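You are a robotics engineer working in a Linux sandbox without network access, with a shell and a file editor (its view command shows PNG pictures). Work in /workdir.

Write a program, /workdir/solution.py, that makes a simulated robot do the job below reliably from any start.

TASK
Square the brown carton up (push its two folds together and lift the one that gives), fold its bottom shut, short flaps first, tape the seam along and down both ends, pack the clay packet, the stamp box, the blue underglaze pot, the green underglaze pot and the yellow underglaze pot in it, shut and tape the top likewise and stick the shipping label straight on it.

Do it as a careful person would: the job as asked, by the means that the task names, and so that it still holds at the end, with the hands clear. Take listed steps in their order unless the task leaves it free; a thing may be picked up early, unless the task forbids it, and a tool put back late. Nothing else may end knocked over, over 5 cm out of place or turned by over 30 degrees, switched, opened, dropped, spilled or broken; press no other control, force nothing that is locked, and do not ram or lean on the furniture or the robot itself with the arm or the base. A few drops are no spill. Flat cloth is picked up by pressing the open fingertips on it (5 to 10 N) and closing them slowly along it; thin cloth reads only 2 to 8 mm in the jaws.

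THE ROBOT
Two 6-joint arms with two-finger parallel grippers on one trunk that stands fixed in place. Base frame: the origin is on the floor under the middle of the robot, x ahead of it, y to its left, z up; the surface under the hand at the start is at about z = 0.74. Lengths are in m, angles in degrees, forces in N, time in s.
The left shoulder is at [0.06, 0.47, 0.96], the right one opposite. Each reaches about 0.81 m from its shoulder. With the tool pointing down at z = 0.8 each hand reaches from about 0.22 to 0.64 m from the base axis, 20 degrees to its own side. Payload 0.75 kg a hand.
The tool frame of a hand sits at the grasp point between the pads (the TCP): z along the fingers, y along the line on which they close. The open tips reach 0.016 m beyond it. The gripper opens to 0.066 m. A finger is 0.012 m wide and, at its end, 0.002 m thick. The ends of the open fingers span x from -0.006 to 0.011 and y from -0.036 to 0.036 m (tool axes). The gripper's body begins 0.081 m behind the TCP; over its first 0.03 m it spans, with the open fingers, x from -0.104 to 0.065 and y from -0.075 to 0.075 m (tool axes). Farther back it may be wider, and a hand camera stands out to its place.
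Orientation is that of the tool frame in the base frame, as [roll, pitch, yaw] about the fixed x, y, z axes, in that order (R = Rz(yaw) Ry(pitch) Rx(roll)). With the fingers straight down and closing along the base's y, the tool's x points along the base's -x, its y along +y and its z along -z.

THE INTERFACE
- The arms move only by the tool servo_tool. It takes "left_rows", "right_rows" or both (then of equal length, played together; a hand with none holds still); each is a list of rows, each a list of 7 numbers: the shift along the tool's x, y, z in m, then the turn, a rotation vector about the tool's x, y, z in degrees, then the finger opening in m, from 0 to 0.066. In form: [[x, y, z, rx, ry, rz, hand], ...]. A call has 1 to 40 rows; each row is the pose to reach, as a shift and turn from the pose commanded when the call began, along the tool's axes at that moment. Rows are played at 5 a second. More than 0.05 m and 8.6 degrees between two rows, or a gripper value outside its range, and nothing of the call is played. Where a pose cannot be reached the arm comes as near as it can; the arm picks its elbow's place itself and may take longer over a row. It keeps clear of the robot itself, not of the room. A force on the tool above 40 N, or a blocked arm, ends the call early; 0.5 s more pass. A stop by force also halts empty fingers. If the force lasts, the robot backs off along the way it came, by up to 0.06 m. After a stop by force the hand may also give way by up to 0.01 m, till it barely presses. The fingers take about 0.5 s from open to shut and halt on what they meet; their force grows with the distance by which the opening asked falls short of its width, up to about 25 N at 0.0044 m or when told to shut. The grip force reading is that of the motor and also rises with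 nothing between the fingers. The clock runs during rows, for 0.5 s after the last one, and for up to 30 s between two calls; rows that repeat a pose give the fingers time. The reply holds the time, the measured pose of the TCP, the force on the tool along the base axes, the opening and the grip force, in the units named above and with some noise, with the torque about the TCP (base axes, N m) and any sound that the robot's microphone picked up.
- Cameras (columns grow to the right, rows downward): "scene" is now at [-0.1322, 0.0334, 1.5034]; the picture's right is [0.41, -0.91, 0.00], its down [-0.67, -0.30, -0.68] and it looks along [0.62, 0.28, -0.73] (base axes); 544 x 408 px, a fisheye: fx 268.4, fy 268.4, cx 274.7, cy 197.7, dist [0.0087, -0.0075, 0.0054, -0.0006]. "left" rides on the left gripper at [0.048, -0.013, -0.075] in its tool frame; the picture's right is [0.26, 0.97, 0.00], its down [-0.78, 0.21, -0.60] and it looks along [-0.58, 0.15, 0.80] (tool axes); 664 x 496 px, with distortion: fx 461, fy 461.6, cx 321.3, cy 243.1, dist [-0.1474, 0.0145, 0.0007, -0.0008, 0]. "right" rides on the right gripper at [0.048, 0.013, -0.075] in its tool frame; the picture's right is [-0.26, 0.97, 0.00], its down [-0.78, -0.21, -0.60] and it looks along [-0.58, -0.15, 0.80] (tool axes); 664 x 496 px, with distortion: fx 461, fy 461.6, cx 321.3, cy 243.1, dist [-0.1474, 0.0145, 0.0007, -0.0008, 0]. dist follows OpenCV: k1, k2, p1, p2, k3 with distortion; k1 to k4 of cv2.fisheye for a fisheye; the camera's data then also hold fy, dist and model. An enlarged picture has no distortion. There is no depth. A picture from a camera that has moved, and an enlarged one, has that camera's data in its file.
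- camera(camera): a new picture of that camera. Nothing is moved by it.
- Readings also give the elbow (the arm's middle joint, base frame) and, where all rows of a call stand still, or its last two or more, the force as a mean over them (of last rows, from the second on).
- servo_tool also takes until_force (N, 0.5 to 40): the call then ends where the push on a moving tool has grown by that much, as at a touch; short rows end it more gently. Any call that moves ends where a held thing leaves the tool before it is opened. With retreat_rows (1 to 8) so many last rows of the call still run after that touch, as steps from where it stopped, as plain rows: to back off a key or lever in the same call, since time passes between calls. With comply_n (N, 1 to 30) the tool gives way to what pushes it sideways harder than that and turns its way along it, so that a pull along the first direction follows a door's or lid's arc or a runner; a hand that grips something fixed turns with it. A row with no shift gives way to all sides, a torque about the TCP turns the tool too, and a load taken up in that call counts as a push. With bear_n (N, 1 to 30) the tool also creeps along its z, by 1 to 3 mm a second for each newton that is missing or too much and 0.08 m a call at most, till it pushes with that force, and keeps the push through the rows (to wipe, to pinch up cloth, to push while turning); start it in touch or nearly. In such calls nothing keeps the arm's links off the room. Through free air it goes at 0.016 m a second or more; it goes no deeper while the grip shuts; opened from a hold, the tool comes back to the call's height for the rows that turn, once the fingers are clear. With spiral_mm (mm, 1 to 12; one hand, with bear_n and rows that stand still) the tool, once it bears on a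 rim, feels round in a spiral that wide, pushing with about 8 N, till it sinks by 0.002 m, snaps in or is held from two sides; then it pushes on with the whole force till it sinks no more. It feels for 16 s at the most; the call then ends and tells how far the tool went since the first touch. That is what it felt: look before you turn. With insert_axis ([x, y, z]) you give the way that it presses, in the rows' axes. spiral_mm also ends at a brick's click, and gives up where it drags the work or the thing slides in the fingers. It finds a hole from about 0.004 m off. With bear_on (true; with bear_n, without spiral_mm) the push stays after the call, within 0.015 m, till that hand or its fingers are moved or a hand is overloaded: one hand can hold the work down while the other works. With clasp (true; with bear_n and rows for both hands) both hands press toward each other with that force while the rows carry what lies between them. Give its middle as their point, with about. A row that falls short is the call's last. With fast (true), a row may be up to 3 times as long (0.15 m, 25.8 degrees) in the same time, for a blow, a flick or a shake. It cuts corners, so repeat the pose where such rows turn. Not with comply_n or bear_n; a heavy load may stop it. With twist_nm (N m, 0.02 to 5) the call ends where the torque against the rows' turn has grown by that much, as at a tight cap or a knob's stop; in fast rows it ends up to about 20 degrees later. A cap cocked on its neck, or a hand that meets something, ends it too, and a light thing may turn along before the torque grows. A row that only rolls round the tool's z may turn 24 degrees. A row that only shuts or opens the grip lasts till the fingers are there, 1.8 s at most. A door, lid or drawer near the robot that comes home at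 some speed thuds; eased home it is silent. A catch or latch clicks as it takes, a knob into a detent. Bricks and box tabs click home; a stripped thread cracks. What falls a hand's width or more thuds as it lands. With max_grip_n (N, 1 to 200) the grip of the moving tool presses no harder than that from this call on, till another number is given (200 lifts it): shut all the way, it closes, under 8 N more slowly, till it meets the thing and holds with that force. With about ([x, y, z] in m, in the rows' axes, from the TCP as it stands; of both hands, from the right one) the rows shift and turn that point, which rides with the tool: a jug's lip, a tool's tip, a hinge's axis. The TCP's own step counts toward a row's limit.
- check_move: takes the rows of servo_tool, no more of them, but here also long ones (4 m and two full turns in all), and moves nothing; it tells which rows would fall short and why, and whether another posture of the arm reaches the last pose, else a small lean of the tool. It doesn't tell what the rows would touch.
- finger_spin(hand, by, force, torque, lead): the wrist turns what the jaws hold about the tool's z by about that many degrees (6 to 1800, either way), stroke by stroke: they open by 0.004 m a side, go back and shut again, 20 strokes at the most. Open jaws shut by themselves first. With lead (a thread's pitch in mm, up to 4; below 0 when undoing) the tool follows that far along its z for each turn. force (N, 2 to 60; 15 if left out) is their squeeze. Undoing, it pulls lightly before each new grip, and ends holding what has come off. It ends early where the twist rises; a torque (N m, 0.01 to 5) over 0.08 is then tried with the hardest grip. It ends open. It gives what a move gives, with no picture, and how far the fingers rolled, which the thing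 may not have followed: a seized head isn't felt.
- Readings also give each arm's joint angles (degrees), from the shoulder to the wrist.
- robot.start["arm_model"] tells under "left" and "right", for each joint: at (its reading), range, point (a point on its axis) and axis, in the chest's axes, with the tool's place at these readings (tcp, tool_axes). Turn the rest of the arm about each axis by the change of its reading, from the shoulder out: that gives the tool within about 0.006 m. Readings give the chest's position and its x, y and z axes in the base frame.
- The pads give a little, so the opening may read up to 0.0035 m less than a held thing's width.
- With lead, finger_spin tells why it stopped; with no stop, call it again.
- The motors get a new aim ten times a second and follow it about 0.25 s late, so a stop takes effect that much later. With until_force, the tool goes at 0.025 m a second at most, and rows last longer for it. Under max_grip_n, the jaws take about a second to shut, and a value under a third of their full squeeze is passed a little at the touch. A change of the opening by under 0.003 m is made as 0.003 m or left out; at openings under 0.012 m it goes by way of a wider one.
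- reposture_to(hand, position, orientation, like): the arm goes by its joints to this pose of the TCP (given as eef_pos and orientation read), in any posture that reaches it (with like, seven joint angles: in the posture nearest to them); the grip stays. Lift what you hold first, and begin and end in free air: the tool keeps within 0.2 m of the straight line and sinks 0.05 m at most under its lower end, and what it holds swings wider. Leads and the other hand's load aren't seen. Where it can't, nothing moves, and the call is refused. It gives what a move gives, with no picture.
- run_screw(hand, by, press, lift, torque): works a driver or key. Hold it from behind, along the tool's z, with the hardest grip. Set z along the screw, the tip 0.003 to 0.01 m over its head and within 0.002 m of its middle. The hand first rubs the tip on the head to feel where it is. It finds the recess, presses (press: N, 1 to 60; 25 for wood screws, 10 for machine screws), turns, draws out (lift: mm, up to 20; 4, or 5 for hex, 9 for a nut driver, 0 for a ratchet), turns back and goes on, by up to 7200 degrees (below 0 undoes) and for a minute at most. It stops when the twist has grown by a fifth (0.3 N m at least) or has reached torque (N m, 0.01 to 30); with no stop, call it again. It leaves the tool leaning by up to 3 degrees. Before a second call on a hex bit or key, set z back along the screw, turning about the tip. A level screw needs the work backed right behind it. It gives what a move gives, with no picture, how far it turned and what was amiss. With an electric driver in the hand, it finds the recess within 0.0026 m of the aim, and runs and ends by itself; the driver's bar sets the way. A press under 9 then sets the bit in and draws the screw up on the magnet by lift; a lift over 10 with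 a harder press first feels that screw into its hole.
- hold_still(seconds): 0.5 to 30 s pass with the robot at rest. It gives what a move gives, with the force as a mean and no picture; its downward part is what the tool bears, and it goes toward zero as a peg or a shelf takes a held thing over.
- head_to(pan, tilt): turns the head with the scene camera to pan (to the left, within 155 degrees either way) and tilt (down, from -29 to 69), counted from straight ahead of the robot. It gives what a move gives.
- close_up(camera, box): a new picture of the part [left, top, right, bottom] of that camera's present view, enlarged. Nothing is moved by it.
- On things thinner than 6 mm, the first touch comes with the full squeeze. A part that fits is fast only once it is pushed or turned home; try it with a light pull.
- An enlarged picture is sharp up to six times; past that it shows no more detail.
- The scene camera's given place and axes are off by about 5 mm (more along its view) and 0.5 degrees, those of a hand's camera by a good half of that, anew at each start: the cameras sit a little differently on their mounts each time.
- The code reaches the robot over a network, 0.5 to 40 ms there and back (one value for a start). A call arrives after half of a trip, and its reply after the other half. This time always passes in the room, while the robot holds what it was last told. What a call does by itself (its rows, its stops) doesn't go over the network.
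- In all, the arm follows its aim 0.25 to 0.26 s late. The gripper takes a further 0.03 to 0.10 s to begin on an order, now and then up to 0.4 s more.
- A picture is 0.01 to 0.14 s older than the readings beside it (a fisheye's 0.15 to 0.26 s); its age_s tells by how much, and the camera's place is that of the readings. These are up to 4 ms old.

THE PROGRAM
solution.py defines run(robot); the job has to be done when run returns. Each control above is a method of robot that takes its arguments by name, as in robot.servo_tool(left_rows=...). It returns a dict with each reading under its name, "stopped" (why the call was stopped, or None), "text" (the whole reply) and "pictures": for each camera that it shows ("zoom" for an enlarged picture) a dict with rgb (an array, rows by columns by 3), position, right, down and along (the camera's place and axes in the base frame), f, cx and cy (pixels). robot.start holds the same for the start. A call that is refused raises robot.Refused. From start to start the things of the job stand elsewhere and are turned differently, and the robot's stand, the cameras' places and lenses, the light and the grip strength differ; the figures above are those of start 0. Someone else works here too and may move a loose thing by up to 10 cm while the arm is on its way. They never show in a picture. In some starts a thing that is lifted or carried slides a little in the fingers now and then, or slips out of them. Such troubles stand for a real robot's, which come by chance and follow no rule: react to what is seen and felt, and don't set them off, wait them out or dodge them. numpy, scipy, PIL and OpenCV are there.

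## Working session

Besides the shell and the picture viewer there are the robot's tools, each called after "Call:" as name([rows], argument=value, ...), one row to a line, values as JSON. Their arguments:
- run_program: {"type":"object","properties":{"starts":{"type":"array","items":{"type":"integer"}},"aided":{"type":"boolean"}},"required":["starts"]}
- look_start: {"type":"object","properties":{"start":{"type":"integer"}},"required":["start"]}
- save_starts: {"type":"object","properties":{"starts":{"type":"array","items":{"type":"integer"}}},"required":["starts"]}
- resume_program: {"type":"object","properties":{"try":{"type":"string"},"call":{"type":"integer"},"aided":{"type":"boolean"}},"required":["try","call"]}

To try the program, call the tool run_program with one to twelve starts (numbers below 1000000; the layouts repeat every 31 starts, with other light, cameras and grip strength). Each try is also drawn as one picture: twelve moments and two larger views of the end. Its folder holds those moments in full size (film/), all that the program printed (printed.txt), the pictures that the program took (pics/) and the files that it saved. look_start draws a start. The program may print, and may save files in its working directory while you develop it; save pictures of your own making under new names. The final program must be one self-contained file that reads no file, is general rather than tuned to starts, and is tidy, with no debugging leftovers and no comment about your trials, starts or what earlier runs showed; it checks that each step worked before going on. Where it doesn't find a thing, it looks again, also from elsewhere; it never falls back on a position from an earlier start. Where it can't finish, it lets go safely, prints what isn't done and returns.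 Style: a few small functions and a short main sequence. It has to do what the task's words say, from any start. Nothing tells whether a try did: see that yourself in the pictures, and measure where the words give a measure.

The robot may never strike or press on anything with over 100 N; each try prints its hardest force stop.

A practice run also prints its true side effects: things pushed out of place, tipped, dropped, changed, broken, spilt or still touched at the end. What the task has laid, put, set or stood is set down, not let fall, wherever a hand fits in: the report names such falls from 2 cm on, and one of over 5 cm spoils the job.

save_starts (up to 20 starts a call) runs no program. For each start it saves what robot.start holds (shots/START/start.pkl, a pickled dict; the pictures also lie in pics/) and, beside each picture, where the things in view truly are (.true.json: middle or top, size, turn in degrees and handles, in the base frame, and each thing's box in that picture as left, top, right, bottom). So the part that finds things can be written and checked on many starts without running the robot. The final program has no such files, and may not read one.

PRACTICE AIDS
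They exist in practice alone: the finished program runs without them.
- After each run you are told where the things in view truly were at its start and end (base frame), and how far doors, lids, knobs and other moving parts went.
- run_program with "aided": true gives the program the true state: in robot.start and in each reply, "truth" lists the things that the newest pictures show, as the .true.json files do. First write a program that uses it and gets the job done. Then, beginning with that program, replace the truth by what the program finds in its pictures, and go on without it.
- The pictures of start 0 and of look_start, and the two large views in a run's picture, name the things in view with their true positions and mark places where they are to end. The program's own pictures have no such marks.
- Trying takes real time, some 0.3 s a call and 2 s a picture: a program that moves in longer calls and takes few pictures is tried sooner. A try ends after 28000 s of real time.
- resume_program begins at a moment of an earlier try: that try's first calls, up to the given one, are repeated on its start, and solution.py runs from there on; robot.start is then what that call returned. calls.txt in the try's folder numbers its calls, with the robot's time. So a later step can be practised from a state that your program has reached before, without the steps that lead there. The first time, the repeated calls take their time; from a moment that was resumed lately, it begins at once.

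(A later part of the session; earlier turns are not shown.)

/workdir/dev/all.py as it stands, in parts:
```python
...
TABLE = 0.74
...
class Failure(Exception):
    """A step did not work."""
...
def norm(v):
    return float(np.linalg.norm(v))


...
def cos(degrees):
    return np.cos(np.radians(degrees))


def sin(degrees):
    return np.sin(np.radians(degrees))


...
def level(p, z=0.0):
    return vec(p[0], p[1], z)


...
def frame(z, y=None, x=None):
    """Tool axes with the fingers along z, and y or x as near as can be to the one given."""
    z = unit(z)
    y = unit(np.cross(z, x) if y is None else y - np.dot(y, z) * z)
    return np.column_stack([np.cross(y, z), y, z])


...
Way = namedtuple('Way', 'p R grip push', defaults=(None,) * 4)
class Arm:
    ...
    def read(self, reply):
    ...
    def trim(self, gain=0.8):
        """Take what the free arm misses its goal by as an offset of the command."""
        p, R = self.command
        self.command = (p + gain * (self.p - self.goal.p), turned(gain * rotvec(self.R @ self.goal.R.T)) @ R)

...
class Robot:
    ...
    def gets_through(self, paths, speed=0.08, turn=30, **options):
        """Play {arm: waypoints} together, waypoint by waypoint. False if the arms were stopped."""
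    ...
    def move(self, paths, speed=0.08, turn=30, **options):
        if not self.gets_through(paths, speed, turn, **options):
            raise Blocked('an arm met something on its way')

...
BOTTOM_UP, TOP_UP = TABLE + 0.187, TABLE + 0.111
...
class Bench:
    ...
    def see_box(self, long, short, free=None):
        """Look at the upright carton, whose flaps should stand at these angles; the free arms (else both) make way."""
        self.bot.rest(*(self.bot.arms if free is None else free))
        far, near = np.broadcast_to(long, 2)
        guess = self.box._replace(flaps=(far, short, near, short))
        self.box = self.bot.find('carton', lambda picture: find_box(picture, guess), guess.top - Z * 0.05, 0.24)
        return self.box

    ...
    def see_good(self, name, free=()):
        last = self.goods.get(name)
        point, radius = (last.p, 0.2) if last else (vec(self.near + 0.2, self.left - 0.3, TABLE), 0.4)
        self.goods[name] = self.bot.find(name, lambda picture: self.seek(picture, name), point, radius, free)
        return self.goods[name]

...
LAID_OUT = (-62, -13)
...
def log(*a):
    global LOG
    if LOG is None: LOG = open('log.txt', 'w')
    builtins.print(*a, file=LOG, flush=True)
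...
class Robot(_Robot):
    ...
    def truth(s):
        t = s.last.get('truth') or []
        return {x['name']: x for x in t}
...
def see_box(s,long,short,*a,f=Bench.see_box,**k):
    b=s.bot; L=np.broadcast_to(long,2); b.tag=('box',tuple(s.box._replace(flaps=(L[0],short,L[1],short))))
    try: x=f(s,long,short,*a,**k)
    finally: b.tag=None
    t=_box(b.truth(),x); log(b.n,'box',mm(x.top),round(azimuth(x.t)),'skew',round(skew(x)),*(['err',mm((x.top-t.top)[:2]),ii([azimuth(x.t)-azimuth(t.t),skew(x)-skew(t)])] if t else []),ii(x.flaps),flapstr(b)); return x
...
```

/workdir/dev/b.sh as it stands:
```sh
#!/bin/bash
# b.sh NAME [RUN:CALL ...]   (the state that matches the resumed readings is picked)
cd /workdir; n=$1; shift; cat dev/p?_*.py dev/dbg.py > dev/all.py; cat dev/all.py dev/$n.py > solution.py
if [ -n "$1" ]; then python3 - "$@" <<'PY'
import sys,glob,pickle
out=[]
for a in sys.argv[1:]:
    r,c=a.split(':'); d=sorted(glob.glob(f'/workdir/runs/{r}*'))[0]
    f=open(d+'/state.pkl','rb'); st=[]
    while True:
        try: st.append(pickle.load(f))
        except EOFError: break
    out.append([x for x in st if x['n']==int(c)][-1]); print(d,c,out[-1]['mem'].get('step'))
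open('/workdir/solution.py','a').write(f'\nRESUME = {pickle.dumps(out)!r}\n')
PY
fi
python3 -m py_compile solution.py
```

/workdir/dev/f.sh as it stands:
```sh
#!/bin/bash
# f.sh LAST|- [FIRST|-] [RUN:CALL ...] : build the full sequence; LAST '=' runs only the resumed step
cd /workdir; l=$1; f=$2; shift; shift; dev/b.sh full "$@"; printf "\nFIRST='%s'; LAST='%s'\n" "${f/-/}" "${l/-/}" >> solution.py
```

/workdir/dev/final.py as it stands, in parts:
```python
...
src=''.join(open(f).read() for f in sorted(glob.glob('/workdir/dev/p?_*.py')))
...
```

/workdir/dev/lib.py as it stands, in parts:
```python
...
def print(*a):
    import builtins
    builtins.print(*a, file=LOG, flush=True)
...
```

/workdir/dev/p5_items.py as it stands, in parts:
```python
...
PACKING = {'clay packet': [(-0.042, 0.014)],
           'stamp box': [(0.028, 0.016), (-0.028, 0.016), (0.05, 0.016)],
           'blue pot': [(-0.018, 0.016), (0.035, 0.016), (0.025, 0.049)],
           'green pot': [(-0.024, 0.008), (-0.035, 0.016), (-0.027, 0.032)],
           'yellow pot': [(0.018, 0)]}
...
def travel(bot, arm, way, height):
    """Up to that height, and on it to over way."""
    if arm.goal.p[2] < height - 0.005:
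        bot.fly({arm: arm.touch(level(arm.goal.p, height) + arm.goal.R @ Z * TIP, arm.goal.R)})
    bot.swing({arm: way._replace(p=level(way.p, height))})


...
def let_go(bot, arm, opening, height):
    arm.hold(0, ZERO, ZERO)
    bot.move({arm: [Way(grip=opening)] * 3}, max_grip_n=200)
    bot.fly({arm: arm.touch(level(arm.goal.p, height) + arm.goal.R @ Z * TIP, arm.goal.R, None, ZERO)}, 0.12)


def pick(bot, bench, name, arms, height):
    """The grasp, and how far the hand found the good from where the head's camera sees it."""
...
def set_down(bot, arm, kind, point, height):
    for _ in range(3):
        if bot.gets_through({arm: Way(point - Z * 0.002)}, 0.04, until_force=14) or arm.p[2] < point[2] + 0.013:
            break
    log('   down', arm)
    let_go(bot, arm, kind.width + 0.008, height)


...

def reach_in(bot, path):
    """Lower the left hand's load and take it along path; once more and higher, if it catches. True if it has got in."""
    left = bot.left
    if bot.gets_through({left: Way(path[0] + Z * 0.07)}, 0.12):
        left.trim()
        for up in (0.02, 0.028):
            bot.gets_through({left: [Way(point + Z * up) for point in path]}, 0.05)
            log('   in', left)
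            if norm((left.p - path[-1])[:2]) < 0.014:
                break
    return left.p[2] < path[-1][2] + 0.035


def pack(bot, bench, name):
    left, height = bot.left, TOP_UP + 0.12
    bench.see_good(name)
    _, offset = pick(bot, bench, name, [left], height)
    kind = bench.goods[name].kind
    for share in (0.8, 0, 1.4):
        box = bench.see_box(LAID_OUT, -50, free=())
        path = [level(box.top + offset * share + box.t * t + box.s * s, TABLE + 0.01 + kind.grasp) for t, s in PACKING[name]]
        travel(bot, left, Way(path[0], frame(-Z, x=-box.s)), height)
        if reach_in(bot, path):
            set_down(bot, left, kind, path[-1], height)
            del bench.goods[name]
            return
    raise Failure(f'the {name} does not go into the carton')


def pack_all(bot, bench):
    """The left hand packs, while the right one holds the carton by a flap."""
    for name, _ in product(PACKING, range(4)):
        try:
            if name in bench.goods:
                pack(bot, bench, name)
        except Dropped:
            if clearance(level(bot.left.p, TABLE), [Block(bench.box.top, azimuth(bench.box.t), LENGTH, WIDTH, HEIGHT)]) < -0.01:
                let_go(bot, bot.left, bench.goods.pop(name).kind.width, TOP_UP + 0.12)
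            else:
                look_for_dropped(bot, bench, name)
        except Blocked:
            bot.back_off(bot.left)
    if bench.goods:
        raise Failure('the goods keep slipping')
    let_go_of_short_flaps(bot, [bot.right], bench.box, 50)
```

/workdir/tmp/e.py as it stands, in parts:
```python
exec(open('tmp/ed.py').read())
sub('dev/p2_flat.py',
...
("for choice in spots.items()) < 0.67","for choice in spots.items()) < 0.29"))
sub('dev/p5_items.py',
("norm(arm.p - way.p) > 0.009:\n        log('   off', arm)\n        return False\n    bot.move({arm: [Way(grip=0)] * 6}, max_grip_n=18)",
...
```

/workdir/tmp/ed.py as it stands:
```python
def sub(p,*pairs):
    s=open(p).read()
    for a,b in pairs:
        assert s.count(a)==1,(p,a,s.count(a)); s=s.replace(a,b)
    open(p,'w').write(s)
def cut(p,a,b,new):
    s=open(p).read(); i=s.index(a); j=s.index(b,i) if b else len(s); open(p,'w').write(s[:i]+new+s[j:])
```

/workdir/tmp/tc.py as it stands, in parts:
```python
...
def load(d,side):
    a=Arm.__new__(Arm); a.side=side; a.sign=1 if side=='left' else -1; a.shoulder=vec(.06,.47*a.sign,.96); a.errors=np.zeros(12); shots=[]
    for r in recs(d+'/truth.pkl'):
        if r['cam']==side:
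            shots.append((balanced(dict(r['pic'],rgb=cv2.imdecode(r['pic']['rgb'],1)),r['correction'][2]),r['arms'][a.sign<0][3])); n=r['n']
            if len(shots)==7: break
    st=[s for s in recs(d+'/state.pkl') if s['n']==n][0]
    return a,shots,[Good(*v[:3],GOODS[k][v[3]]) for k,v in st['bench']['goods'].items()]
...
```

View /workdir/tmp/m.png

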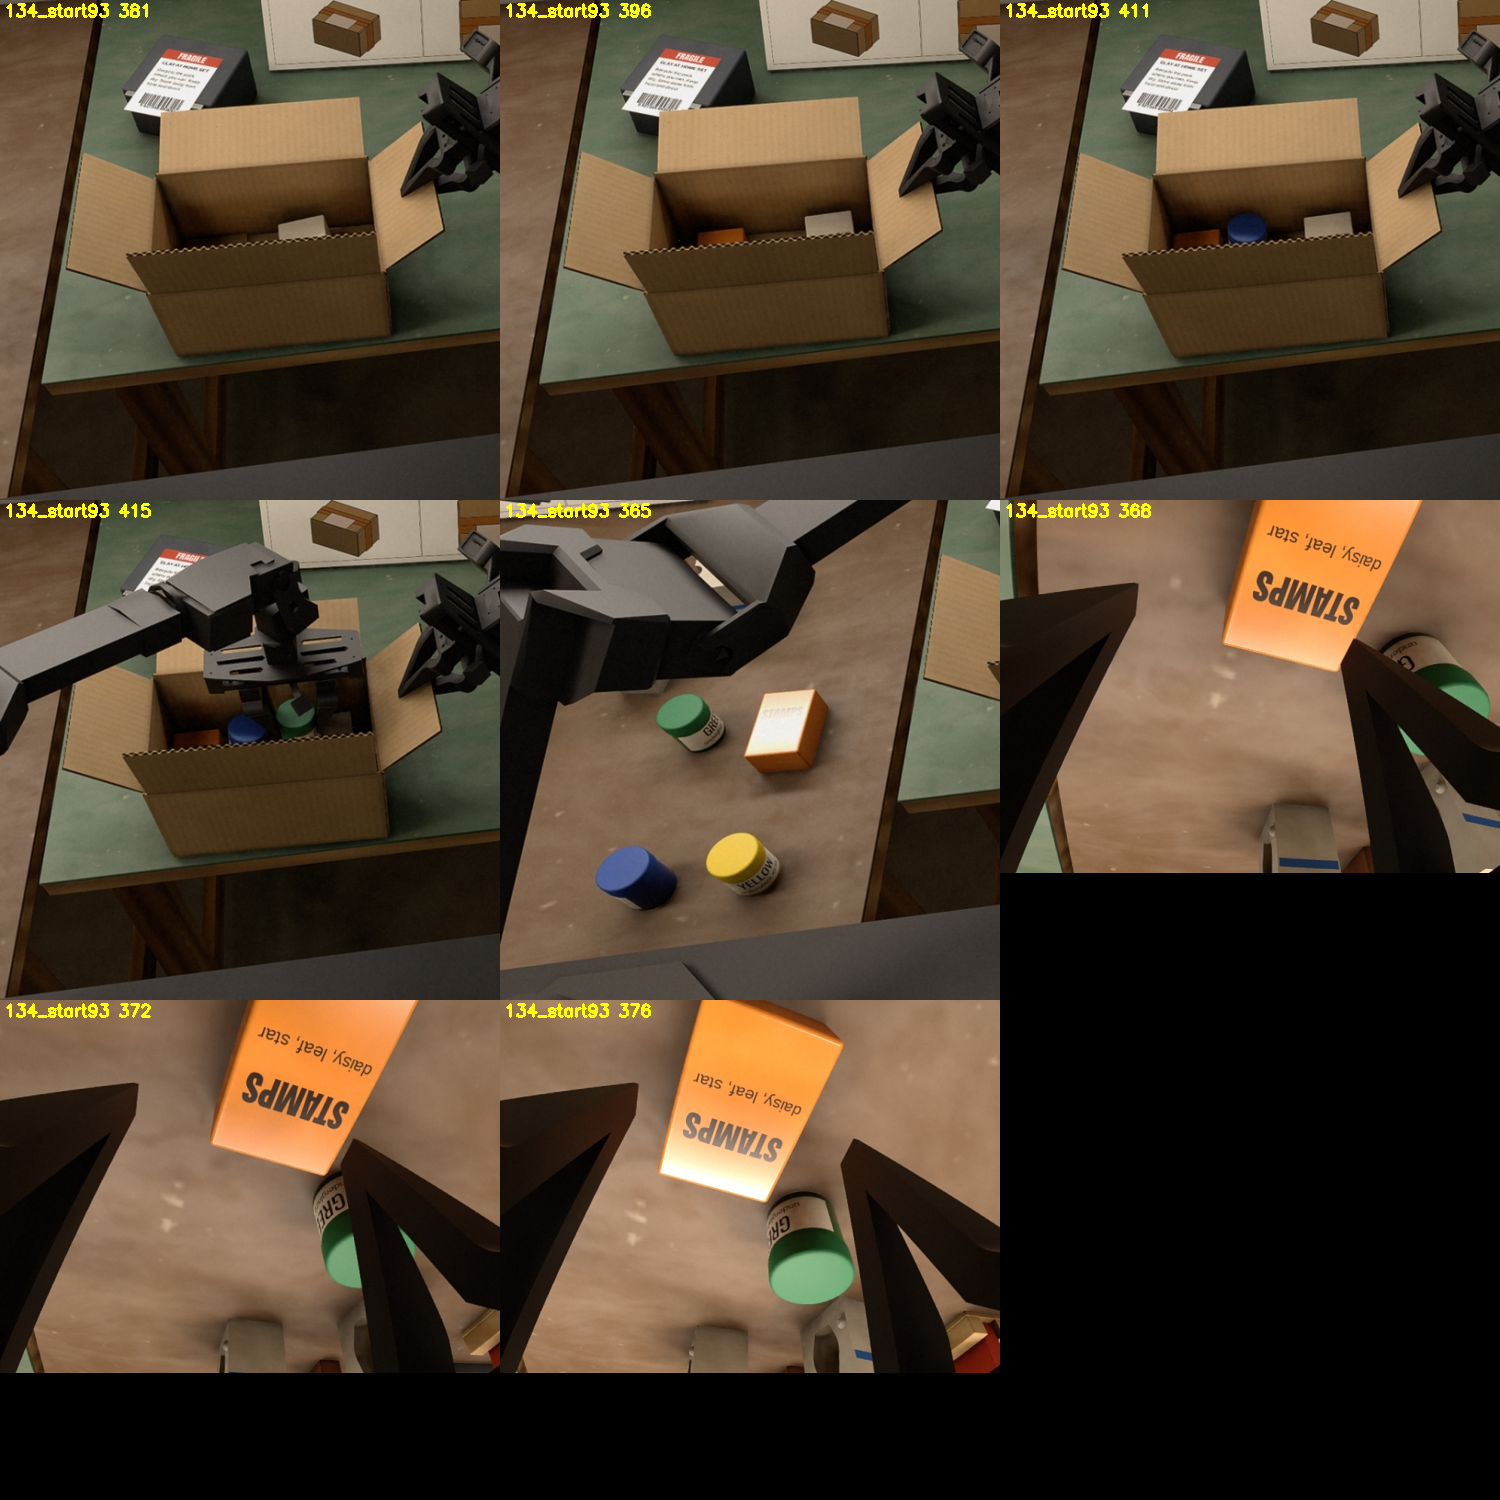

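```bash
cd /workdir && cat > tmp/gd.py <<'E'
import pickle,numpy as np,sys,re,glob
for a in sys.argv[1:]:
  for d in sorted(glob.glob(f'runs/{a}')):
    L=open(d+'/log.txt').read()
    if '## back' not in L: continue
    n0=int(re.search(r'## pack (\d+)',L)[1]); n1=int(re.search(r'## back (\d+)',L)[1])
    bx=re.findall(r'\d+ box (\d+),(-?\d+),\d+ (\d+)',L[:L.index('## back')])[-1]; c=np.array([int(bx[0]),int(bx[1])]); az=np.radians(int(bx[2])); t=np.array([np.cos(az),np.sin(az)]); s=np.array([t[1],-t[0]])
    f=open(d+'/truth.pkl','rb'); last=None; rows=[]
    while 1:
        try: r=pickle.load(f)
        except EOFError: break
        if n0<r['n']<=n1+4:
            row=' '.join('%s %d,%d/%d'%(x['name'][0],(np.array(x['centre'][:2])*1000-c)@t,(np.array(x['centre'][:2])*1000-c)@s,x.get('tilt',0)) for x in r['truth'] if x['name'][:4] in('clay','stam','blue','gree','yell') and x['centre'][2]<.83 and np.linalg.norm(np.array(x['centre'][:2])*1000-c)<130)
            if row!=last and row: rows.append(f"{r['n']} {row}")
            last=row
    print(d[5:],*(rows if '*' not in a else rows[-1:]),sep='\n ' if '*' not in a else ' ')
E
python3 tmp/gd.py 134_start95 132_start53 '134_*' '132_*'; sed -n '/## pack/,/## back/p' runs/134_start95/log.txt | grep " in \|down" | cut -c1-100
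```

```text
134_start95
 332 c -33,10/10
 340 c -32,10/10
 347 c -64,16/2 s 58,10/1
 355 c -63,16/2 s 58,10/1
 362 c -63,18/2 s 84,14/1 b 25,41/5
 370 c -63,17/2 s 84,14/1 b 25,41/5
 379 c -65,19/0 s 82,14/0 b 25,42/7 g -16,31/41
 382 c -65,19/0 s 82,14/0 b 25,42/7 g -16,29/40
 387 c -65,19/0 s 82,14/0 b 26,42/8 g -15,29/40
 397 c -65,19/0 s 82,14/0 b 28,45/8 g -15,38/40 y 13,-4/0
132_start53
 332 c -31,11/9
 347 c -63,17/1 s 60,11/1
 350 c -63,17/1 s 59,11/1
 362 c -63,20/1 s 84,14/1 b 33,41/9
 365 c -63,19/1 s 84,14/1 b 33,41/9
 375 c -65,19/1 s 83,14/0 b 31,41/10 g -28,31/1
 381 c -65,20/1 s 83,14/0 b 31,41/10 g -28,31/1
 392 c -64,21/0 s 83,14/0 b 31,41/9 g -13,36/39
 395 c -64,21/0 s 83,14/0 b 31,41/8 g -12,35/38
 400 c -64,21/0 s 83,14/0 b 32,41/9 g -12,34/37
 410 c -68,21/0 s 80,12/0 b 30,41/10 g -14,41/38 y 15,0/6
134_start100 407 c -79,16/0 s 82,14/0 b 32,42/11 g -20,37/6 y 14,-1/0
134_start101 406 c -80,22/0 s 83,20/0 b 40,41/0 g -17,40/6 y 17,4/6
134_start102 438 c -75,27/0 s 83,15/0 b 36,53/0 g -16,38/0 y 20,12/7
134_start103 400 c -81,13/0 s 81,20/0 b 37,39/0 g -22,33/7 y 13,-2/0
134_start104 394 c -82,20/0 s 82,8/0 b 34,40/13 g -20,36/7 y 17,0/6
134_start94 413 c -80,11/0 s 82,20/0 b 38,39/0 g -20,33/6 y 13,-3/0
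134_start95 397 c -65,19/0 s 82,14/0 b 28,45/8 g -15,38/40 y 13,-4/0
134_start96 423 c -81,12/0 s 82,16/0 b 39,41/0 g -19,31/6 y 18,-4/7
134_start97 395 c -83,20/1 s 83,18/1 b 31,46/10 g -21,33/7 y 12,-2/0
134_start98 394 c -84,17/0 s 80,13/0 b 30,40/13 g -23,33/7 y 16,0/7
134_start99 403 c -80,22/0 s 85,20/0 b 41,42/0 g -19,39/7 y 15,-5/0
132_start27 409 c -82,17/0 s 81,11/0 b 34,40/13 g -21,35/7 y 15,-4/6
132_start36 547 c -81,26/1 s 83,29/1 b 38,44/1 g -20,41/6 y 18,6/7
132_start53 410 c -68,21/0 s 80,12/0 b 30,41/10 g -14,41/38 y 15,0/6
132_start74 421 c -80,14/0 s 84,18/0 b 41,38/0 g -18,37/7 y 15,0/0
132_start75 393 c -81,19/1 s 81,16/1 b 38,40/1 g -22,32/7 y 17,-1/7
132_start78 406 c -80,18/0 s 81,17/0 b 38,41/0 g -20,40/7 y 17,0/6
132_start85 396 c -82,9/0 s 83,19/0 b 30,43/11 g -24,28/7 y 13,-4/0
132_start86 405 c -84,25/0 s 80,11/0 b 36,45/0 g -23,38/6 y 17,2/7
   in L p385,17,799 e0,0,-2 r0,0,0 f-2,1,-1 w52 q55,54,55,-2,71,60 |
   down L p389,12,786 e4,-4,7 r-1,-1,0 f0,1,5 w52 q55,55,55,-2,68,60 |
   in L p399,109,797 e3,3,-4 r0,0,0 f4,-6,-4 w49 q48,41,80,-2,59,52 |
   down L p401,108,785 e5,2,6 r0,0,0 f-1,2,7 w49 q48,42,80,-2,57,52 |
   in L p424,80,807 e-2,-2,-1 r0,0,-1 f-8,8,1 w39 q48,48,65,-2,67,51 |
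   down L p426,78,789 e0,-3,3 r0,0,-1 f-2,0,4 w39 q48,49,66,-2,64,51 |
   in L p404,18,821 e-5,-11,13 r-1,0,-1 f-7,5,9 w39 q53,53,52,-2,73,56 |
   ! 374 persist>pack_all>pack>set_down>gets_through stopped in row 3 (left hand): the force on the 
   ! 375 persist>pack_all>pack>set_down>gets_through stopped in row 4 (left hand): the force on the 
   ! 376 persist>pack_all>pack>set_down>gets_through stopped in row 4 (left hand): the force on the 
   down L p410,21,821 e0,0,0 r0,0,0 f-6,7,0 w39 q53,52,54,-2,70,55 |
   in L p379,70,808 e1,-1,0 r0,0,0 f2,0,0 w39 q52,43,75,-2,62,57 |
   down L p377,70,785 e-1,-1,-1 r0,0,0 f-1,0,1 w39 q52,45,75,-2,59,56 |
```

```bash
cd /workdir && python3 - <<'E'
exec(open('tmp/ed.py').read())
cut('dev/p5_items.py','def reach_in(bot, path):','def pack_all(bot, bench):','''def reach_in(bot, path):
    """Lower the left hand's load at the first point. If it gets down, take it along path; once more and higher, if it catches."""
    left = bot.left
    if not bot.gets_through({left: Way(path[0] + Z * 0.07)}, 0.12):
        return False
    left.trim()
    if not bot.gets_through({left: Way(path[0] + Z * 0.013)}, 0.05) or left.p[2] > path[0][2] + 0.025:
        log('   on top', left)
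        return False
    for up in (0.02, 0.028):
        bot.gets_through({left: [Way(point + Z * up) for point in path for _ in range(3)]}, 0.05)
        log('   in', left)
        if norm((left.p - path[-1])[:2]) < 0.014:
            break
    return True


def pack(bot, bench, name):
    left, height = bot.left, TOP_UP + 0.12
    bench.see_good(name)
    _, offset = pick(bot, bench, name, [left], height)
    kind = bench.goods[name].kind
    for aside in ((0, 0), (0.012, -0.008), (-0.012, -0.008)):
        box = bench.see_box(LAID_OUT, -50, free=())
        path = [level(box.top + offset * 0.8 + box.t * t + box.s * s, TABLE + 0.01 + kind.grasp) for t, s in PACKING[name]]
        path[0] += box.t * aside[0] + box.s * aside[1]
        travel(bot, left, Way(path[0], frame(-Z, x=-box.s)), height)
        if reach_in(bot, path):
            return set_down(bot, left, kind, path[-1], height)
    if left.p[2] > TOP_UP - 0.02:
        raise Failure(f'the {name} does not go into the carton')
    bot.move({left: Way(left.p)})
    let_go(bot, left, kind.width + 0.008, height)


''')
sub('dev/p5_items.py',
('''                pack(bot, bench, name)
''','''                pack(bot, bench, name)
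                del bench.goods[name]
'''),
("[(0.028, 0.016), (-0.028, 0.016), (0.05, 0.016)]","[(0.03, 0.016), (-0.029, 0.016), (0.05, 0.016)]"),
("[(-0.018, 0.016), (0.035, 0.016), (0.025, 0.049)]","[(-0.014, 0.016), (0.033, 0.016), (0.025, 0.049)]"),
("[(-0.024, 0.008), (-0.035, 0.016), (-0.027, 0.032)]","[(-0.016, 0.005), (-0.033, 0.014), (-0.027, 0.032)]"))
E
grep -n "^def cut" -A6 tmp/ed.py; sed -n '/^def reach_in/,/^def pack_all/p' dev/p5_items.py | tail -8; for s in 93 95 98; do grep "## pack" runs/134_start$s/log.txt; done; grep "## pack" runs/132_start53/log.txt
```

```text
6:def cut(p,a,b,new):
7-    s=open(p).read(); i=s.index(a); j=s.index(b,i) if b else len(s); open(p,'w').write(s[:i]+new+s[j:])
            return set_down(bot, left, kind, path[-1], height)
    if left.p[2] > TOP_UP - 0.02:
        raise Failure(f'the {name} does not go into the carton')
    bot.move({left: Way(left.p)})
    let_go(bot, left, kind.width + 0.008, height)


def pack_all(bot, bench):
## pack 348
## pack 315
## pack 314
## pack 315
```

```bash
cd /workdir && dev/f.sh pack pack 134_start93:348 134_start95:315
```

```text
/workdir/runs/134_start93 348 pack
/workdir/runs/134_start95 315 pack
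```

Call:
resume_program(try="134_start93", call=348, aided=true)

```text
start 93: the program ran to its end; ended at 886 s after 90 calls; force stops 0; side effects: none; picture: runs/135_start93/film.png
truly, at the start (base frame, m): clay packet middle [0.501, 0.228, 0.759], turned 25.0 degrees; brown carton inside top [0.457, -0.115, 0.818], turned -101.0 degrees; stamp box middle [0.595, 0.136, 0.756], turned 179.0 degrees; blue underglaze pot middle [0.381, 0.132, 0.763], turned 164.0 degrees; green underglaze pot middle [0.59, 0.282, 0.763], turned 2.0 degrees; yellow underglaze pot middle [0.491, 0.107, 0.763], turned -40.0 degrees; shipping label middle [0.692, 0.205, 0.815], turned -115.0 degrees; brown carton left bottom flap middle [0.424, -0.073, 0.748], turned to 0.0 degrees (shut 90.0, open 0.0); brown carton front bottom flap middle [0.413, -0.107, 0.742], turned to 0.0 degrees (shut 90.0, open 0.0); brown carton back bottom flap middle [0.386, -0.254, 0.751], turned to 0.0 degrees (shut 90.0, open 0.0); brown carton left wall middle [0.512, -0.09, 0.748], turned to 2.0 degrees (shut 90.0, open 0.0); brown carton back wall middle [0.478, -0.272, 0.751], turned to 178.0 degrees (shut 90.0, open 0.0); brown carton left top flap middle [0.6, -0.106, 0.748], turned to 0.0 degrees (shut 90.0, open 0.0); brown carton front top flap middle [0.598, -0.142, 0.742], turned to 0.0 degrees (shut 90.0, open 0.0); brown carton back top flap middle [0.57, -0.289, 0.751], turned to 0.0 degrees (shut 90.0, open 0.0); label feeder middle [0.716, 0.194, 0.777], turned -115.0 degrees
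truly, at the end (base frame, m): brown carton middle [0.503, 0.092, 0.797], turned -92.0 degrees; clay packet middle [0.442, 0.015, 0.766], turned 90.0 degrees; stamp box middle [0.448, 0.175, 0.763], turned -88.0 degrees; blue underglaze pot middle [0.478, 0.125, 0.77], turned 165.0 degrees; green underglaze pot middle [0.464, 0.076, 0.768], turned 6.0 degrees; yellow underglaze pot middle [0.432, 0.11, 0.768], turned -37.0 degrees; shipping label middle [0.694, 0.203, 0.815], turned -113.0 degrees; brown carton right top flap middle [0.424, -0.049, 0.875], turned to -48.1 degrees (shut 90.0, open 0.0); brown carton back top flap middle [0.344, 0.091, 0.891], turned to -9.3 degrees (shut 90.0, open 0.0); brown carton left top flap middle [0.429, 0.232, 0.875], turned to -48.6 degrees (shut 90.0, open 0.0); brown carton front top flap middle [0.541, 0.091, 0.862], turned to -76.6 degrees (shut 90.0, open 0.0); brown carton right wall middle [0.423, -0.02, 0.798], turned to 87.4 degrees (shut 90.0, open 0.0); brown carton back wall middle [0.349, 0.09, 0.798], turned to 92.6 degrees (shut 90.0, open 0.0); brown carton left wall middle [0.43, 0.203, 0.798], turned to 87.4 degrees (shut 90.0, open 0.0); brown carton left bottom flap middle [0.43, 0.165, 0.746], turned to 89.7 degrees (shut 90.0, open 0.0); brown carton front bottom flap middle [0.465, 0.094, 0.742], turned to 89.7 degrees (shut 90.0, open 0.0)
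truly, parts that move: brown carton left bottom flap turns from 90 (shut) to 0 (open) degrees: 0 at the start, -6.6 to 149.8 on the way, 89.7 at the end; brown carton front bottom flap turns from 90 (shut) to 0 (open) degrees: 0 at the start, -33.1 to 90.5 on the way, 89.7 at the end; brown carton back bottom flap turns from 90 (shut) to 0 (open) degrees: 0 at the start, -32.7 to 90.5 on the way, 89.7 at the end; brown carton left wall turns from 90 (shut) to 0 (open) degrees: 2 at the start, 2 to 135 on the way, 87.4 at the end; brown carton back wall turns from 90 (shut) to 0 (open) degrees: 178 at the start, 45 to 178 on the way, 92.6 at the end; brown carton left top flap turns from 90 (shut) to 0 (open) degrees: 0 at the start, -85.4 to 1.4 on the way, -48.6 at the end; brown carton front top flap turns from 90 (shut) to 0 (open) degrees: 0 at the start, -130.7 to 5.5 on the way, -76.6 at the end; brown carton back top flap turns from 90 (shut) to 0 (open) degrees: 0 at the start, -32.9 to 4.8 on the way, -9.3 at the end
```

```bash
cd /workdir && cat runs/135_start93/log.txt | cut -c1-150 | sed 's/persist>//' | grep -v score; sed -n '1,95p' dev/p0_base.py; cat dev/final.py
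```

```text
## pack 348
   seen clay packet ('-7,3,0', -1, np.float64(0.55), 0.038)
   grip 0.0519
358 box 428,96,851 89 skew 3 err 3,2 0,1 -72,-52,-9,-50 bb=90 bt=-9 fb=90 ft=-77 rb=92 rt=-50
   in L p432,58,793 e-3,2,-8 r0,0,0 f0,-1,-6 w52 q48,54,56,0,70,48 |
   down L p435,56,782 e0,0,3 r0,0,0 f0,0,0 w52 q48,54,57,0,68,47 |
   seen stamp box ('-24,19,0', 2, np.float64(0.52), 0.032)
   seen stamp box ('-19,17,0', 1, np.float64(0.47), 0.032)
   seen stamp box ('-11,0,0', 0, np.float64(0.48), 0.032)
   grip 0.0491
382 box 429,94,851 88 skew 3 err 3,3 -1,1 -73,-51,-8,-50 bb=90 bt=-9 fb=90 ft=-77 rb=90 rt=-49
   in L p439,146,797 e2,2,-4 r0,0,0 f4,-5,-3 w49 q41,41,80,0,59,40 |
   down L p442,146,785 e5,2,6 r0,0,0 f-1,0,8 w49 q41,43,80,0,57,40 |
   seen blue pot ('-6,3,0', 0, np.float64(0.71), 0.046)
   grip 0.039
398 box 429,93,851 88 skew 4 err 1,2 0,1 -72,-52,-7,-50 bb=90 bt=-9 fb=90 ft=-77 rb=90 rt=-49
   in L p474,124,808 e0,1,0 r0,0,0 f-7,4,1 w39 q40,48,63,0,68,38 |
   down L p475,123,788 e2,0,2 r0,0,-1 f-2,0,5 w39 q40,50,64,0,65,38 |
   seen green pot ('-2,5,0', 0, np.float64(0.73), 0.046)
   grip 0.039
414 box 428,94,851 88 skew 4 err 2,2 0,1 -73,-52,-7,-49 bb=90 bt=-9 fb=90 ft=-77 rb=90 rt=-49
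   in L p461,77,807 e3,5,-1 r0,0,0 f-7,6,0 w39 q45,53,54,0,72,44 |
   ! 419 pack_all>pack>set_down>gets_through stopped in row 3 (left hand): the force on the tool changed by as much as was asked; the commande
419 L p461,73,798 e0,0,0 r0,0,0 f1,-2,2 w39 q45,54,54,0,71,44 |
   down L p461,73,798 e0,0,0 r0,0,0 f1,-2,2 w39 q45,54,54,0,71,44 |
   seen yellow pot ('-6,1,0', 0, np.float64(0.65), 0.046)
   grip 0.039
430 box 429,94,851 88 skew 4 err 2,2 0,1 -73,-52,-7,-49 bb=90 bt=-9 fb=90 ft=-77 rb=90 rt=-49
   in L p423,114,800 e-1,1,-8 r0,1,0 f0,0,-3 w40 q45,43,76,0,62,44 |
   down L p426,112,791 e2,-1,5 r0,0,0 f-1,1,9 w40 q45,44,76,0,60,44 |
from collections import namedtuple
from contextlib import suppress
from functools import partial
from itertools import chain, product

import cv2
import numpy as np
from scipy.optimize import least_squares
from scipy.spatial.transform import Rotation

TABLE = 0.74
X, Y, Z = np.eye(3)
ZERO = np.zeros(3)


class Failure(Exception):
    """A step did not work."""


class Blocked(Failure):
    """An arm has met something."""


class Astray(Failure):
    """The tape gun has left its way."""


class Dropped(Failure):
    """What a hand carried has slipped out of it."""


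# ---------------------------------------------------------------- geometry

def vec(*values):
    return np.array(values, float)


def norm(v):
    return float(np.linalg.norm(v))


def unit(v):
    return np.asarray(v, float) / norm(v)


def cos(degrees):
    return np.cos(np.radians(degrees))


def sin(degrees):
    return np.sin(np.radians(degrees))


def wrap(degrees, period=360):
    return (degrees + period / 2) % period - period / 2


def heading(degrees):
    return X * cos(degrees) + Y * sin(degrees)


def azimuth(v):
    return float(np.degrees(np.arctan2(v[1], v[0])))


def level(p, z=0.0):
    return vec(p[0], p[1], z)


def turned(rotvec):
    return Rotation.from_rotvec(rotvec, degrees=True).as_matrix()


def rot(axis, degrees):
    return turned(unit(axis) * degrees)


def rotvec(R):
    return Rotation.from_matrix(R).as_rotvec(degrees=True)


def frame(z, y=None, x=None):
    """Tool axes with the fingers along z, and y or x as near as can be to the one given."""
    z = unit(z)
    y = unit(np.cross(z, x) if y is None else y - np.dot(y, z) * z)
    return np.column_stack([np.cross(y, z), y, z])


def sloped(direction, degrees):
    """A level direction, tipped down."""
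    return direction * cos(degrees) - Z * sin(degrees)


DOWN = frame(-Z, Y)

#!/usr/bin/env python3
# builds the final file from the parts, without the development calls
import ast,glob,re,sys
src=''.join(open(f).read() for f in sorted(glob.glob('/workdir/dev/p?_*.py')))
DEV={'log','rep','lab','bot.angles','bot.snap','bot.st','bot.zoom'}
lines=src.split('\n'); kill=[]
for n in ast.walk(ast.parse(src)):
    if isinstance(n,ast.Expr) and isinstance(n.value,ast.Call) and ast.unparse(n.value.func) in DEV:
        assert n.lineno==n.end_lineno,n.lineno
        kill.append((n.lineno-1,n.col_offset,n.end_col_offset))
for i,a,b in sorted(kill,reverse=True): lines[i]=lines[i][:a]+lines[i][b:]
hit={k[0] for k in kill}
for i in hit: assert not lines[i].strip(' ;'),lines[i]
out='\n'.join(l for i,l in enumerate(lines) if i not in hit)
tree=ast.parse(out)
import builtins
defined={n.name for n in ast.walk(tree) if isinstance(n,(ast.FunctionDef,ast.ClassDef))}|{n.id for n in ast.walk(tree) if isinstance(n,ast.Name) and isinstance(n.ctx,ast.Store)}|{n.arg for n in ast.walk(tree) if isinstance(n,ast.arg)}|{(a.asname or a.name) for n in ast.walk(tree) if isinstance(n,(ast.Import,ast.ImportFrom)) for a in n.names}|{n.name for n in ast.walk(tree) if isinstance(n,ast.ExceptHandler)}
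used={n.id for n in ast.walk(tree) if isinstance(n,ast.Name) and isinstance(n.ctx,ast.Load)}|{n.attr for n in ast.walk(tree) if isinstance(n,ast.Attribute)}
print('undefined',{n.id for n in ast.walk(tree) if isinstance(n,ast.Name)}-defined-set(dir(builtins)),'unused',defined-used-{'_',None,'__init__','run'})
for f in ast.walk(tree):
    if isinstance(f,ast.FunctionDef):
        st={n.id for n in ast.walk(f) if isinstance(n,ast.Name) and isinstance(n.ctx,ast.Store)}|{a.arg for a in f.args.args}; ld={n.id for n in ast.walk(f) if isinstance(n,ast.Name) and isinstance(n.ctx,ast.Load)}
        if st-ld-{'_','self'}: print('  unused in',f.name,st-ld-{'_'})
L=out.split('\n'); print(len(L),'lines; over 120:',sum(len(l)>120 for l in L),'over 140:',sum(len(l)>140 for l in L),'functions',sum(isinstance(n,ast.FunctionDef) for n in ast.walk(tree)))
open(sys.argv[1] if len(sys.argv)>1 else '/workdir/solution.py','w').write(out)
```

```bash
cd /workdir && cat > dev/wrap.py <<'E'
import ast,io,tokenize
W=120
def wrap(src,show=False):
    before=ast.dump(ast.parse(src)); bad=set(); notes=[]
    while True:
        L=src.split('\n'); todo=[i for i,l in enumerate(L) if len(l)>W and l not in bad]
        if not todo: break
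        i=todo[0]; stack=[]; prev=None; cands=[]; lam=[]
        for t in tokenize.generate_tokens(io.StringIO(src).readline):
            if t.start[0]>i+1: break
            if t.start[0]==i+1 and stack and prev and prev.end[0]==i+1 and prev.end[1]<=W and t.type not in(tokenize.NL,tokenize.COMMENT):
                k={'for':0,'if':1,'or':2,'and':2,'else':3,'+':5,'-':7}.get(t.string) if t.start[1]>prev.end[1] else None
                if prev.string==',' and t.string not in ')]}': k=2
                if t.string in '+-' and L[i][t.end[1]:t.end[1]+1]!=' ' and prev.string!=',': k=None
                if k is not None:
                    ind=stack[-1]; rest=len(L[i])-t.start[1]+ind
                    if ind<t.start[1]-8: cands.append((len(stack)*10+k+(25 if rest>W else 0)+(abs(rest-prev.end[1])/60)+max(0,ind-50)*.3,prev.end[1],t.start[1],ind))
            if t.type==tokenize.OP and t.string in '([{': stack.append(t.end[1])
            if t.type==tokenize.OP and t.string in ')]}': stack.pop()
            prev=t
        if not cands: bad.add(L[i]); continue
        sc,a,b,ind=min(cands); new=[L[i][:a],' '*ind+L[i][b:]]
        if sc>26: notes.append('\n'.join(new))
        L[i:i+1]=new; src='\n'.join(L)
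    assert ast.dump(ast.parse(src))==before
    if show: print('\n'.join(sorted(bad))); print('-----'); print('\n'.join(notes))
    return src
E
python3 - <<'E'
exec(open('/workdir/tmp/ed.py').read())
sub('/workdir/dev/final.py',("tree=ast.parse(out)\n","sys.path.insert(0,'/workdir/dev'); from wrap import wrap; out=wrap(out,True)\ntree=ast.parse(out)\n"))
E
python3 dev/final.py tmp/final.py
```

```text
                                                                               self.blocks(name)[1:]) > 0.005 and norm(p - level(self.feeder().p, p[2])) > 0.055
                                                            - box.top) @ box.s > -0.055 and right.tip()[2] < box.top[2] + 0.025:
        """Hop over the far edge and bear on the top; higher and farther in, if the roller goes down beside the carton."""
        """The handle is raised by pitch from the way that the gun rolls. Where the arm's reach needs it, the gun leans or is less pitched."""
        return (points - pivot) @ (axes @ turned(numbers[:, 3:])).transpose(0, 2, 1) + origin + (pivot + numbers[:, None, :3]) @ axes.T
    """A corner and two sides of each wall and each upper flap, for many cartons at once. A flap's angle counts inward."""
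    """A gun that has swung down between the fingers meets the table early; it is tipped back there and brought again."""
    """Get under both long flaps from outside. The left hand backs the carton at the far flap's hinge while the near flap is shut."""
    """Hold the label over middle. The place and the yaw to aim at, so that it really is there; None if the hand is empty."""
    """Let the free end touch first, draw the held end back and down, and leave the label under the right hand's fingers."""
    """Lower the left hand's load at the first point. If it gets down, take it along path; once more and higher, if it catches."""
    """The numbers, about spread from the guess, at which score(many numbers, gap) is highest, as the gap across the edges narrows."""
    """The open jaws astride two opposite corners; at roll 0 the cameras are up, at -180 down. Low hands slope to clear the table."""
    """The origin and the axes of a thing in the hand, which may have slid and turned about pivot, and how well its shape fits."""
    """The poses of both hands on the lying carton: the left one stops the left fold, the right one takes the right fold round."""
    return (abs(wrap(h - np.mean(hues))) <= np.ptp(hues) / 2) & (s >= saturations[0]) & (s <= saturations[1]) & (v > values[0]) & (v < values[1])
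# How a hand takes one of the goods: its closing line turned from the good's width, its lean about that line, and its roll.
# In the label's axes, whose x points away from the hand: where it is pinched, and its corner as it hangs from the fingertips.
# The upright carton: the middle of its upper rim, and the ways of its long walls (to the left) and of its short walls (ahead).
-----
    robot = ((lab[..., 0] < 36) & (np.linalg.norm(lab[..., 1:],
                                                  axis=-1) < 4.5) & hide_robot & (colour != 'white')).astype(np.uint8)
        cv2.fillPoly(robot, [project(picture, outline(PLATE * (0.5, 1, 1) + X * PLATE[0, 0] / 2,
                                                      12).points).astype(np.int32)], 1)
    shape = shape._replace(body=np.array([at + droop * a + Y * b
                                          for a, b in product((0.003, 0.012), (0.003, 0.012, 0.024))]))
        faces += [(a, b - a, rise),
                  (a + rise + (up * np.maximum(sin(angle), 0) + inward * np.maximum(-sin(angle), 0) / 2) * BOARD, b - a, FLAP * (up * cos(angle) + inward * sin(angle)))]
        q = abs((np.reshape(points, (-1, 3))
                 - level(block.p, TABLE)) @ rot(Z, block.yaw)) - (block.length / 2, block.width / 2, block.height)
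            return (on_table
                    or (last and norm((p - last.p)[:2]) < 0.14)) and clearance(level(p, TABLE), self.blocks(name)[1:]) > 0.005 and norm(p - level(self.feeder().p, p[2])) > 0.055
                    or (last and norm((p - last.p)[:2]) < 0.14)) and clearance(level(p, TABLE),
                                                                               self.blocks(name)[1:]) > 0.005 and norm(p - level(self.feeder().p, p[2])) > 0.055
    bot.move({left: ways(96, out=0.15, up=0.1)[left], right: [folds.astride(angle, -folds.u * 2 - Z * down) for angle,
                                                              down in ((101, 8), (110, 5), (122, 3), (135, 3))]}, 0.08)
    bot.move({right: [way(start, 0, 25, grip, -Z * down) for grip,
                      down in ((OPEN, 0.018), (0.04, 0.01), (0.02, 0), (0, 0), (0, 0), (0, 0), (0, 0))]}, 0.05)
    bot.fly(together([clasp(bot, centre + Z * up, direction, roll, 0, gap, tilt)
                      for up, gap, tilt in ((0, 0, 6), (0.005, 0.02, 6), (0.035, 0.05, 8), (0.12, 0.075, 30))]), 0.1)
        bot.move(together([clasp(bot, start + (end - start) * k, first + (last - first) * k, 12, 3)
                           for k in np.linspace(0, 1, 5)]), 0.05)
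    bot.move(together([clasp(bot, *pose, 15)
                       for pose in ((centre, direction, 12), (centre + Z * 0.04, direction, 12), (air, 100, 12), (air, 100, -78), (air, 100, -168), (end + Z * 0.03, 100, -168))]))
                       for pose in ((centre, direction, 12), (centre + Z * 0.04, direction, 12), (air, 100, 12),
                                    (air, 100, -78), (air, 100, -168), (end + Z * 0.03, 100, -168))]))
        R, opening = rot(np.cross(Z, box.s),
                         np.interp(angle, (-10, 40), (25, 0))) @ frame(sloped(-box.t, np.interp(angle, (-10, 30), (63, 56))), x=box.t), 0
    bot.move({left: far(start, 0.053, 0, 0.048, 0.004), right: [near(lean, 0.016, lean, opening, opening / 2)
                                                                for opening in (0.04, 0.025, 0.012, 0, 0, 0)]}, 0.06)
                       ((0, 0.054, 72, 0.046, 0, 0.018), (0, 0.054, 70, 0.046, 1),
                        (30, 0.054, 64, 0.046, 2), (55, 0.054, 60, 0.046, 2),
                        (75, 0.052, 60, 0.044, 2), (92, 0.046, 64, 0.02, 3), (120, 0.04, 76, 0.014, 3),
                        (145, 0.038, 86, 0.014, 4), (170, 0.038, 94, 0.014, 6))]), 0.06)
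            if box.flaps[0] > 25 and box.flaps[2] > 72 and (right.tip()
                                                            - box.top) @ box.s > -0.055 and right.tip()[2] < box.top[2] + 0.025:
        bot.move({right: [Way(right.p - (heading(place.yaw) * sin(a) + Z * (1 - cos(a))) * height * 0.8,
                              right.R, 0, -Z * 3) for a in (15, 30, 45, 55)]}, 0.06)
            axes = frame(-s, x=-t * cos(angle) - Z * sin(angle)) @ rot(Y, np.interp(pitch, (30, 45, 60, 110),
                                                                                    (12, 9, 3, 0)) + min(6, 30 * ease))
    bot.fly({left: [Way(push=ZERO), Way(left.goal.p + Z * 0.03 + t * 0.02),
                    Way(left.goal.p + Z * 0.05 + t * 0.06 + s * 0.12),
    (0, 0.036, 0.016), (0, 0.046, -0.012), (0, 0.056, -0.04), (0.02, 0.075, -0.07), (-0.02, 0.075, -0.07),
                                                                             (0.065, 0.025, -0.063), (-0.104, 0.025, -0.096))])
                                                                             (0.065, 0.025, -0.063),
                                                                             (-0.104, 0.025, -0.096))])
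            cost = awkwardness(grasp) + 3000 * max(0, 0.012 - clearance(way.p + HAND_POINTS @ way.R.T,
                                                                        blocks)) + 2 * abs(way.R[0, 1])
    bot.move({left: [at_label(point + Z * up - heading(label.yaw) * back, label.yaw)
                     for up, back in ((0.04, 0.01), (0.15, 0.03))]}, 0.05)
        bot.move({right: [dab(last, 0.001), dab(last, 0.018), dab(along, 0.018),
                          dab(along, 0.001), dab(along), dab(along)]}, 0.05)
undefined set() unused {'astray'}
2235 lines; over 120: 19 over 140: 3 functions 235
```

```bash
cd /workdir && grep -n "robot = ((lab\|cv2.fillPoly(robot\|shape = shape._replace(body=np.array(\[at\|faces += \[(a, b - a\|q = abs((np.reshape\|return (on_table\|ways(96, out=0.15\|way(start, 0, 25, grip\|R, opening = rot(np.cross\|far(start, 0.053, 0, 0.048\|(0, 0.054, 72\|at_label(point + Z \* up\|dab(last, 0.001)\|return (points - pivot)\|return (abs(wrap(h -" -B2 -A2 dev/p?_*.py | cut -d- -f1- | sed 's/^dev\/p._//' | cut -c1-260
```

```text
sight.py-47-def hue_mask(picture, hues, saturations, values=(0.15, 2)):
sight.py-48-    h, s, v = cv2.split(cv2.cvtColor(smooth(picture), cv2.COLOR_RGB2HSV))
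sight.py:49:    return (abs(wrap(h - np.mean(hues))) <= np.ptp(hues) / 2) & (s >= saturations[0]) & (s <= saturations[1]) & (v > values[0]) & (v < values[1])
sight.py-50-
sight.py-51-
--
sight.py-96-    mask = cv2.GaussianBlur(coloured(picture, colour).astype(np.float32), (0, 0), 0.8)
sight.py-97-    lab = cv2.cvtColor(smooth(picture), cv2.COLOR_RGB2Lab)
sight.py:98:    robot = ((lab[..., 0] < 36) & (np.linalg.norm(lab[..., 1:], axis=-1) < 4.5) & hide_robot & (colour != 'white')).astype(np.uint8)
sight.py-99-    robot = cv2.morphologyEx(robot, cv2.MORPH_OPEN, np.ones((4, 4)))
sight.py-100-    if picture['position'][2] > 1.4:
sight.py:101:        cv2.fillPoly(robot, [project(picture, outline(PLATE * (0.5, 1, 1) + X * PLATE[0, 0] / 2, 12).points).astype(np.int32)], 1)
sight.py-102-    lab[cv2.dilate(robot, np.ones((5, 5))) > 0, 0] = -1000
sight.py-103-    return np.dstack([lab * np.float32([0.6, 1, 1]), mask * 15])
--
sight.py-269-    at, droop = Z * corner[2], sloped(X, 36)
sight.py-270-    shape = joined(line(at, at + Y * 0.03, 12), line(at, at + droop * 0.025, 6))
sight.py:271:    shape = shape._replace(body=np.array([at + droop * a + Y * b for a, b in product((0.003, 0.012), (0.003, 0.012, 0.024))]))
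sight.py-272-    return best_fit(paper(picture), shape, 'white', [Place(corner, yaw)], 0.024, 20, 0.62)
sight.py-273-
--
sight.py-307-        rise, angle = up * (height - 0.004 * (k % 2)), flaps[:, k:k + 1]
sight.py-308-        inward = np.cross(b - a, up) / norm((b - a)[0])
sight.py:309:        faces += [(a, b - a, rise), (a + rise + (up * np.maximum(sin(angle), 0) + inward * np.maximum(-sin(angle), 0) / 2) * BOARD, b - a, FLAP * (up * cos(angle) + inward * sin(angle)))]
sight.py-310-    return np.array([np.broadcast_arrays(*face) for face in faces], np.float32).transpose(2, 0, 1, 3)
sight.py-311-
--
sight.py-386-
sight.py-387-    def moved(numbers, points):
sight.py:388:        return (points - pivot) @ (axes @ turned(numbers[:, 3:])).transpose(0, 2, 1) + origin + (pivot + numbers[:, None, :3]) @ axes.T
sight.py-389-
sight.py-390-    def score(numbers, gap):
--
sight.py-475-    least = 1
sight.py-476-    for block in blocks:
sight.py:477:        q = abs((np.reshape(points, (-1, 3)) - level(block.p, TABLE)) @ rot(Z, block.yaw)) - (block.length / 2, block.width / 2, block.height)
sight.py-478-        least = min(least, np.min(np.linalg.norm(np.maximum(q, 0), axis=1) + np.minimum(q.max(axis=1), 0)))
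sight.py-479-    return least
--
sight.py-537-        def allowed(p):
sight.py-538-            on_table = 0.2 < p[0] < self.near + 0.43 and -0.35 < p[1] < self.left
sight.py:539:            return (on_table or (last and norm((p - last.p)[:2]) < 0.14)) and clearance(level(p, TABLE), self.blocks(name)[1:]) > 0.005 and norm(p - level(self.feeder().p, p[2])) > 0.055
sight.py-540-        return find_good(picture, GOODS[name] if last else GOODS[name][:1], allowed)
sight.py-541-
--
flat.py-135-    push_past_square(bot, folds, tube)
flat.py-136-    bot.move({left: ways(96, out=0.05)[left], right: folds.astride(99, -folds.u * 2 - Z * 9)}, 0.08)
flat.py:137:    bot.move({left: ways(96, out=0.15, up=0.1)[left], right: [folds.astride(angle, -folds.u * 2 - Z * down) for angle, down in ((101, 8), (110, 5), (122, 3), (135, 3))]}, 0.08)
flat.py-138-    bot.move({right: Way(push=-Z * 14)})
flat.py-139-    bot.call('hold_still', seconds=5)
--
flat.py-172-    bot.swing({right: before._replace(p=before.p + Z * 0.1)})
flat.py-173-    bot.fly({right: before}, 0.1)
flat.py:174:    bot.move({right: [way(start, 0, 25, grip, -Z * down) for grip, down in ((OPEN, 0.018), (0.04, 0.01), (0.02, 0), (0, 0), (0, 0), (0, 0), (0, 0))]}, 0.05)
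flat.py-175-    clear_of_plate = start - ahead * max(0, start[0] - PLATE[0, 0] - 0.26)
flat.py-176-    bot.move({right: [way(start, 15, 40), way(clear_of_plate, 28, 52), way(end, 30, 53)]})
--
flaps.py-32-    along, behind = (Z * cos(a) - box.s * arm.sign * sin(a) for a in (angle, angle - 90))
flaps.py-33-    if arm.sign > 0:
flaps.py:34:        R, opening = rot(np.cross(Z, box.s), np.interp(angle, (-10, 40), (25, 0))) @ frame(sloped(-box.t, np.interp(angle, (-10, 30), (63, 56))), x=box.t), 0
flaps.py-35-    else:
flaps.py-36-        R, opening = frame(sloped(box.s, np.interp(angle, (-70, -15), (76, 56))), x=-Z), 0.06
--
flaps.py-75-    bot.swing({left: far(0, 0.125, 0, 0.06, 0.015), right: near(lean, 0.125, lean, 0.06, 0.03)})
flaps.py-76-    bot.fly({left: far(start, 0.053, 0, 0.06, 0.018), right: near(lean, 0.016, lean, 0.06, 0.03)}, 0.1)
flaps.py:77:    bot.move({left: far(start, 0.053, 0, 0.048, 0.004), right: [near(lean, 0.016, lean, opening, opening / 2) for opening in (0.04, 0.025, 0.012, 0, 0, 0)]}, 0.06)
flaps.py-78-    if right.width > 0.009:
flaps.py-79-        raise Blocked('the near flap is not between the fingertips')
--
flaps.py-92-    bot.fly(on_short_flaps(bot, box, 0, 0.052, 75, 0.06, gap=0.032))
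flaps.py-93-    bot.move(together([on_short_flaps(bot, box, *pose) for pose in
flaps.py:94:                       ((0, 0.054, 72, 0.046, 0, 0.018), (0, 0.054, 70, 0.046, 1), (30, 0.054, 64, 0.046, 2), (55, 0.054, 60, 0.046, 2),
flaps.py-95-                        (75, 0.052, 60, 0.044, 2), (92, 0.046, 64, 0.02, 3), (120, 0.04, 76, 0.014, 3), (145, 0.038, 86, 0.014, 4), (170, 0.038, 94, 0.014, 6))]), 0.06)
flaps.py-96-    bot.call('hold_still', seconds=8)
--
label.py-31-        bot.move({left: [Way(grip=0.03)] * 3})
label.py-32-        point = point - heading(label.yaw) * 0.005
label.py:33:    bot.move({left: [at_label(point + Z * up - heading(label.yaw) * back, label.yaw) for up, back in ((0.04, 0.01), (0.15, 0.03))]}, 0.05)
label.py-34-    lab(bot)
label.py-35-
--
label.py-73-    last = -0.02
label.py-74-    for along in (0.002, 0.024, 0.046, -0.044):
label.py:75:        bot.move({right: [dab(last, 0.001), dab(last, 0.018), dab(along, 0.018), dab(along, 0.001), dab(along), dab(along)]}, 0.05)
label.py-76-        last = along
label.py:77:    bot.move({right: [dab(last, 0.001), dab(last, 0.06)]})
label.py-78-
label.py-79-
```

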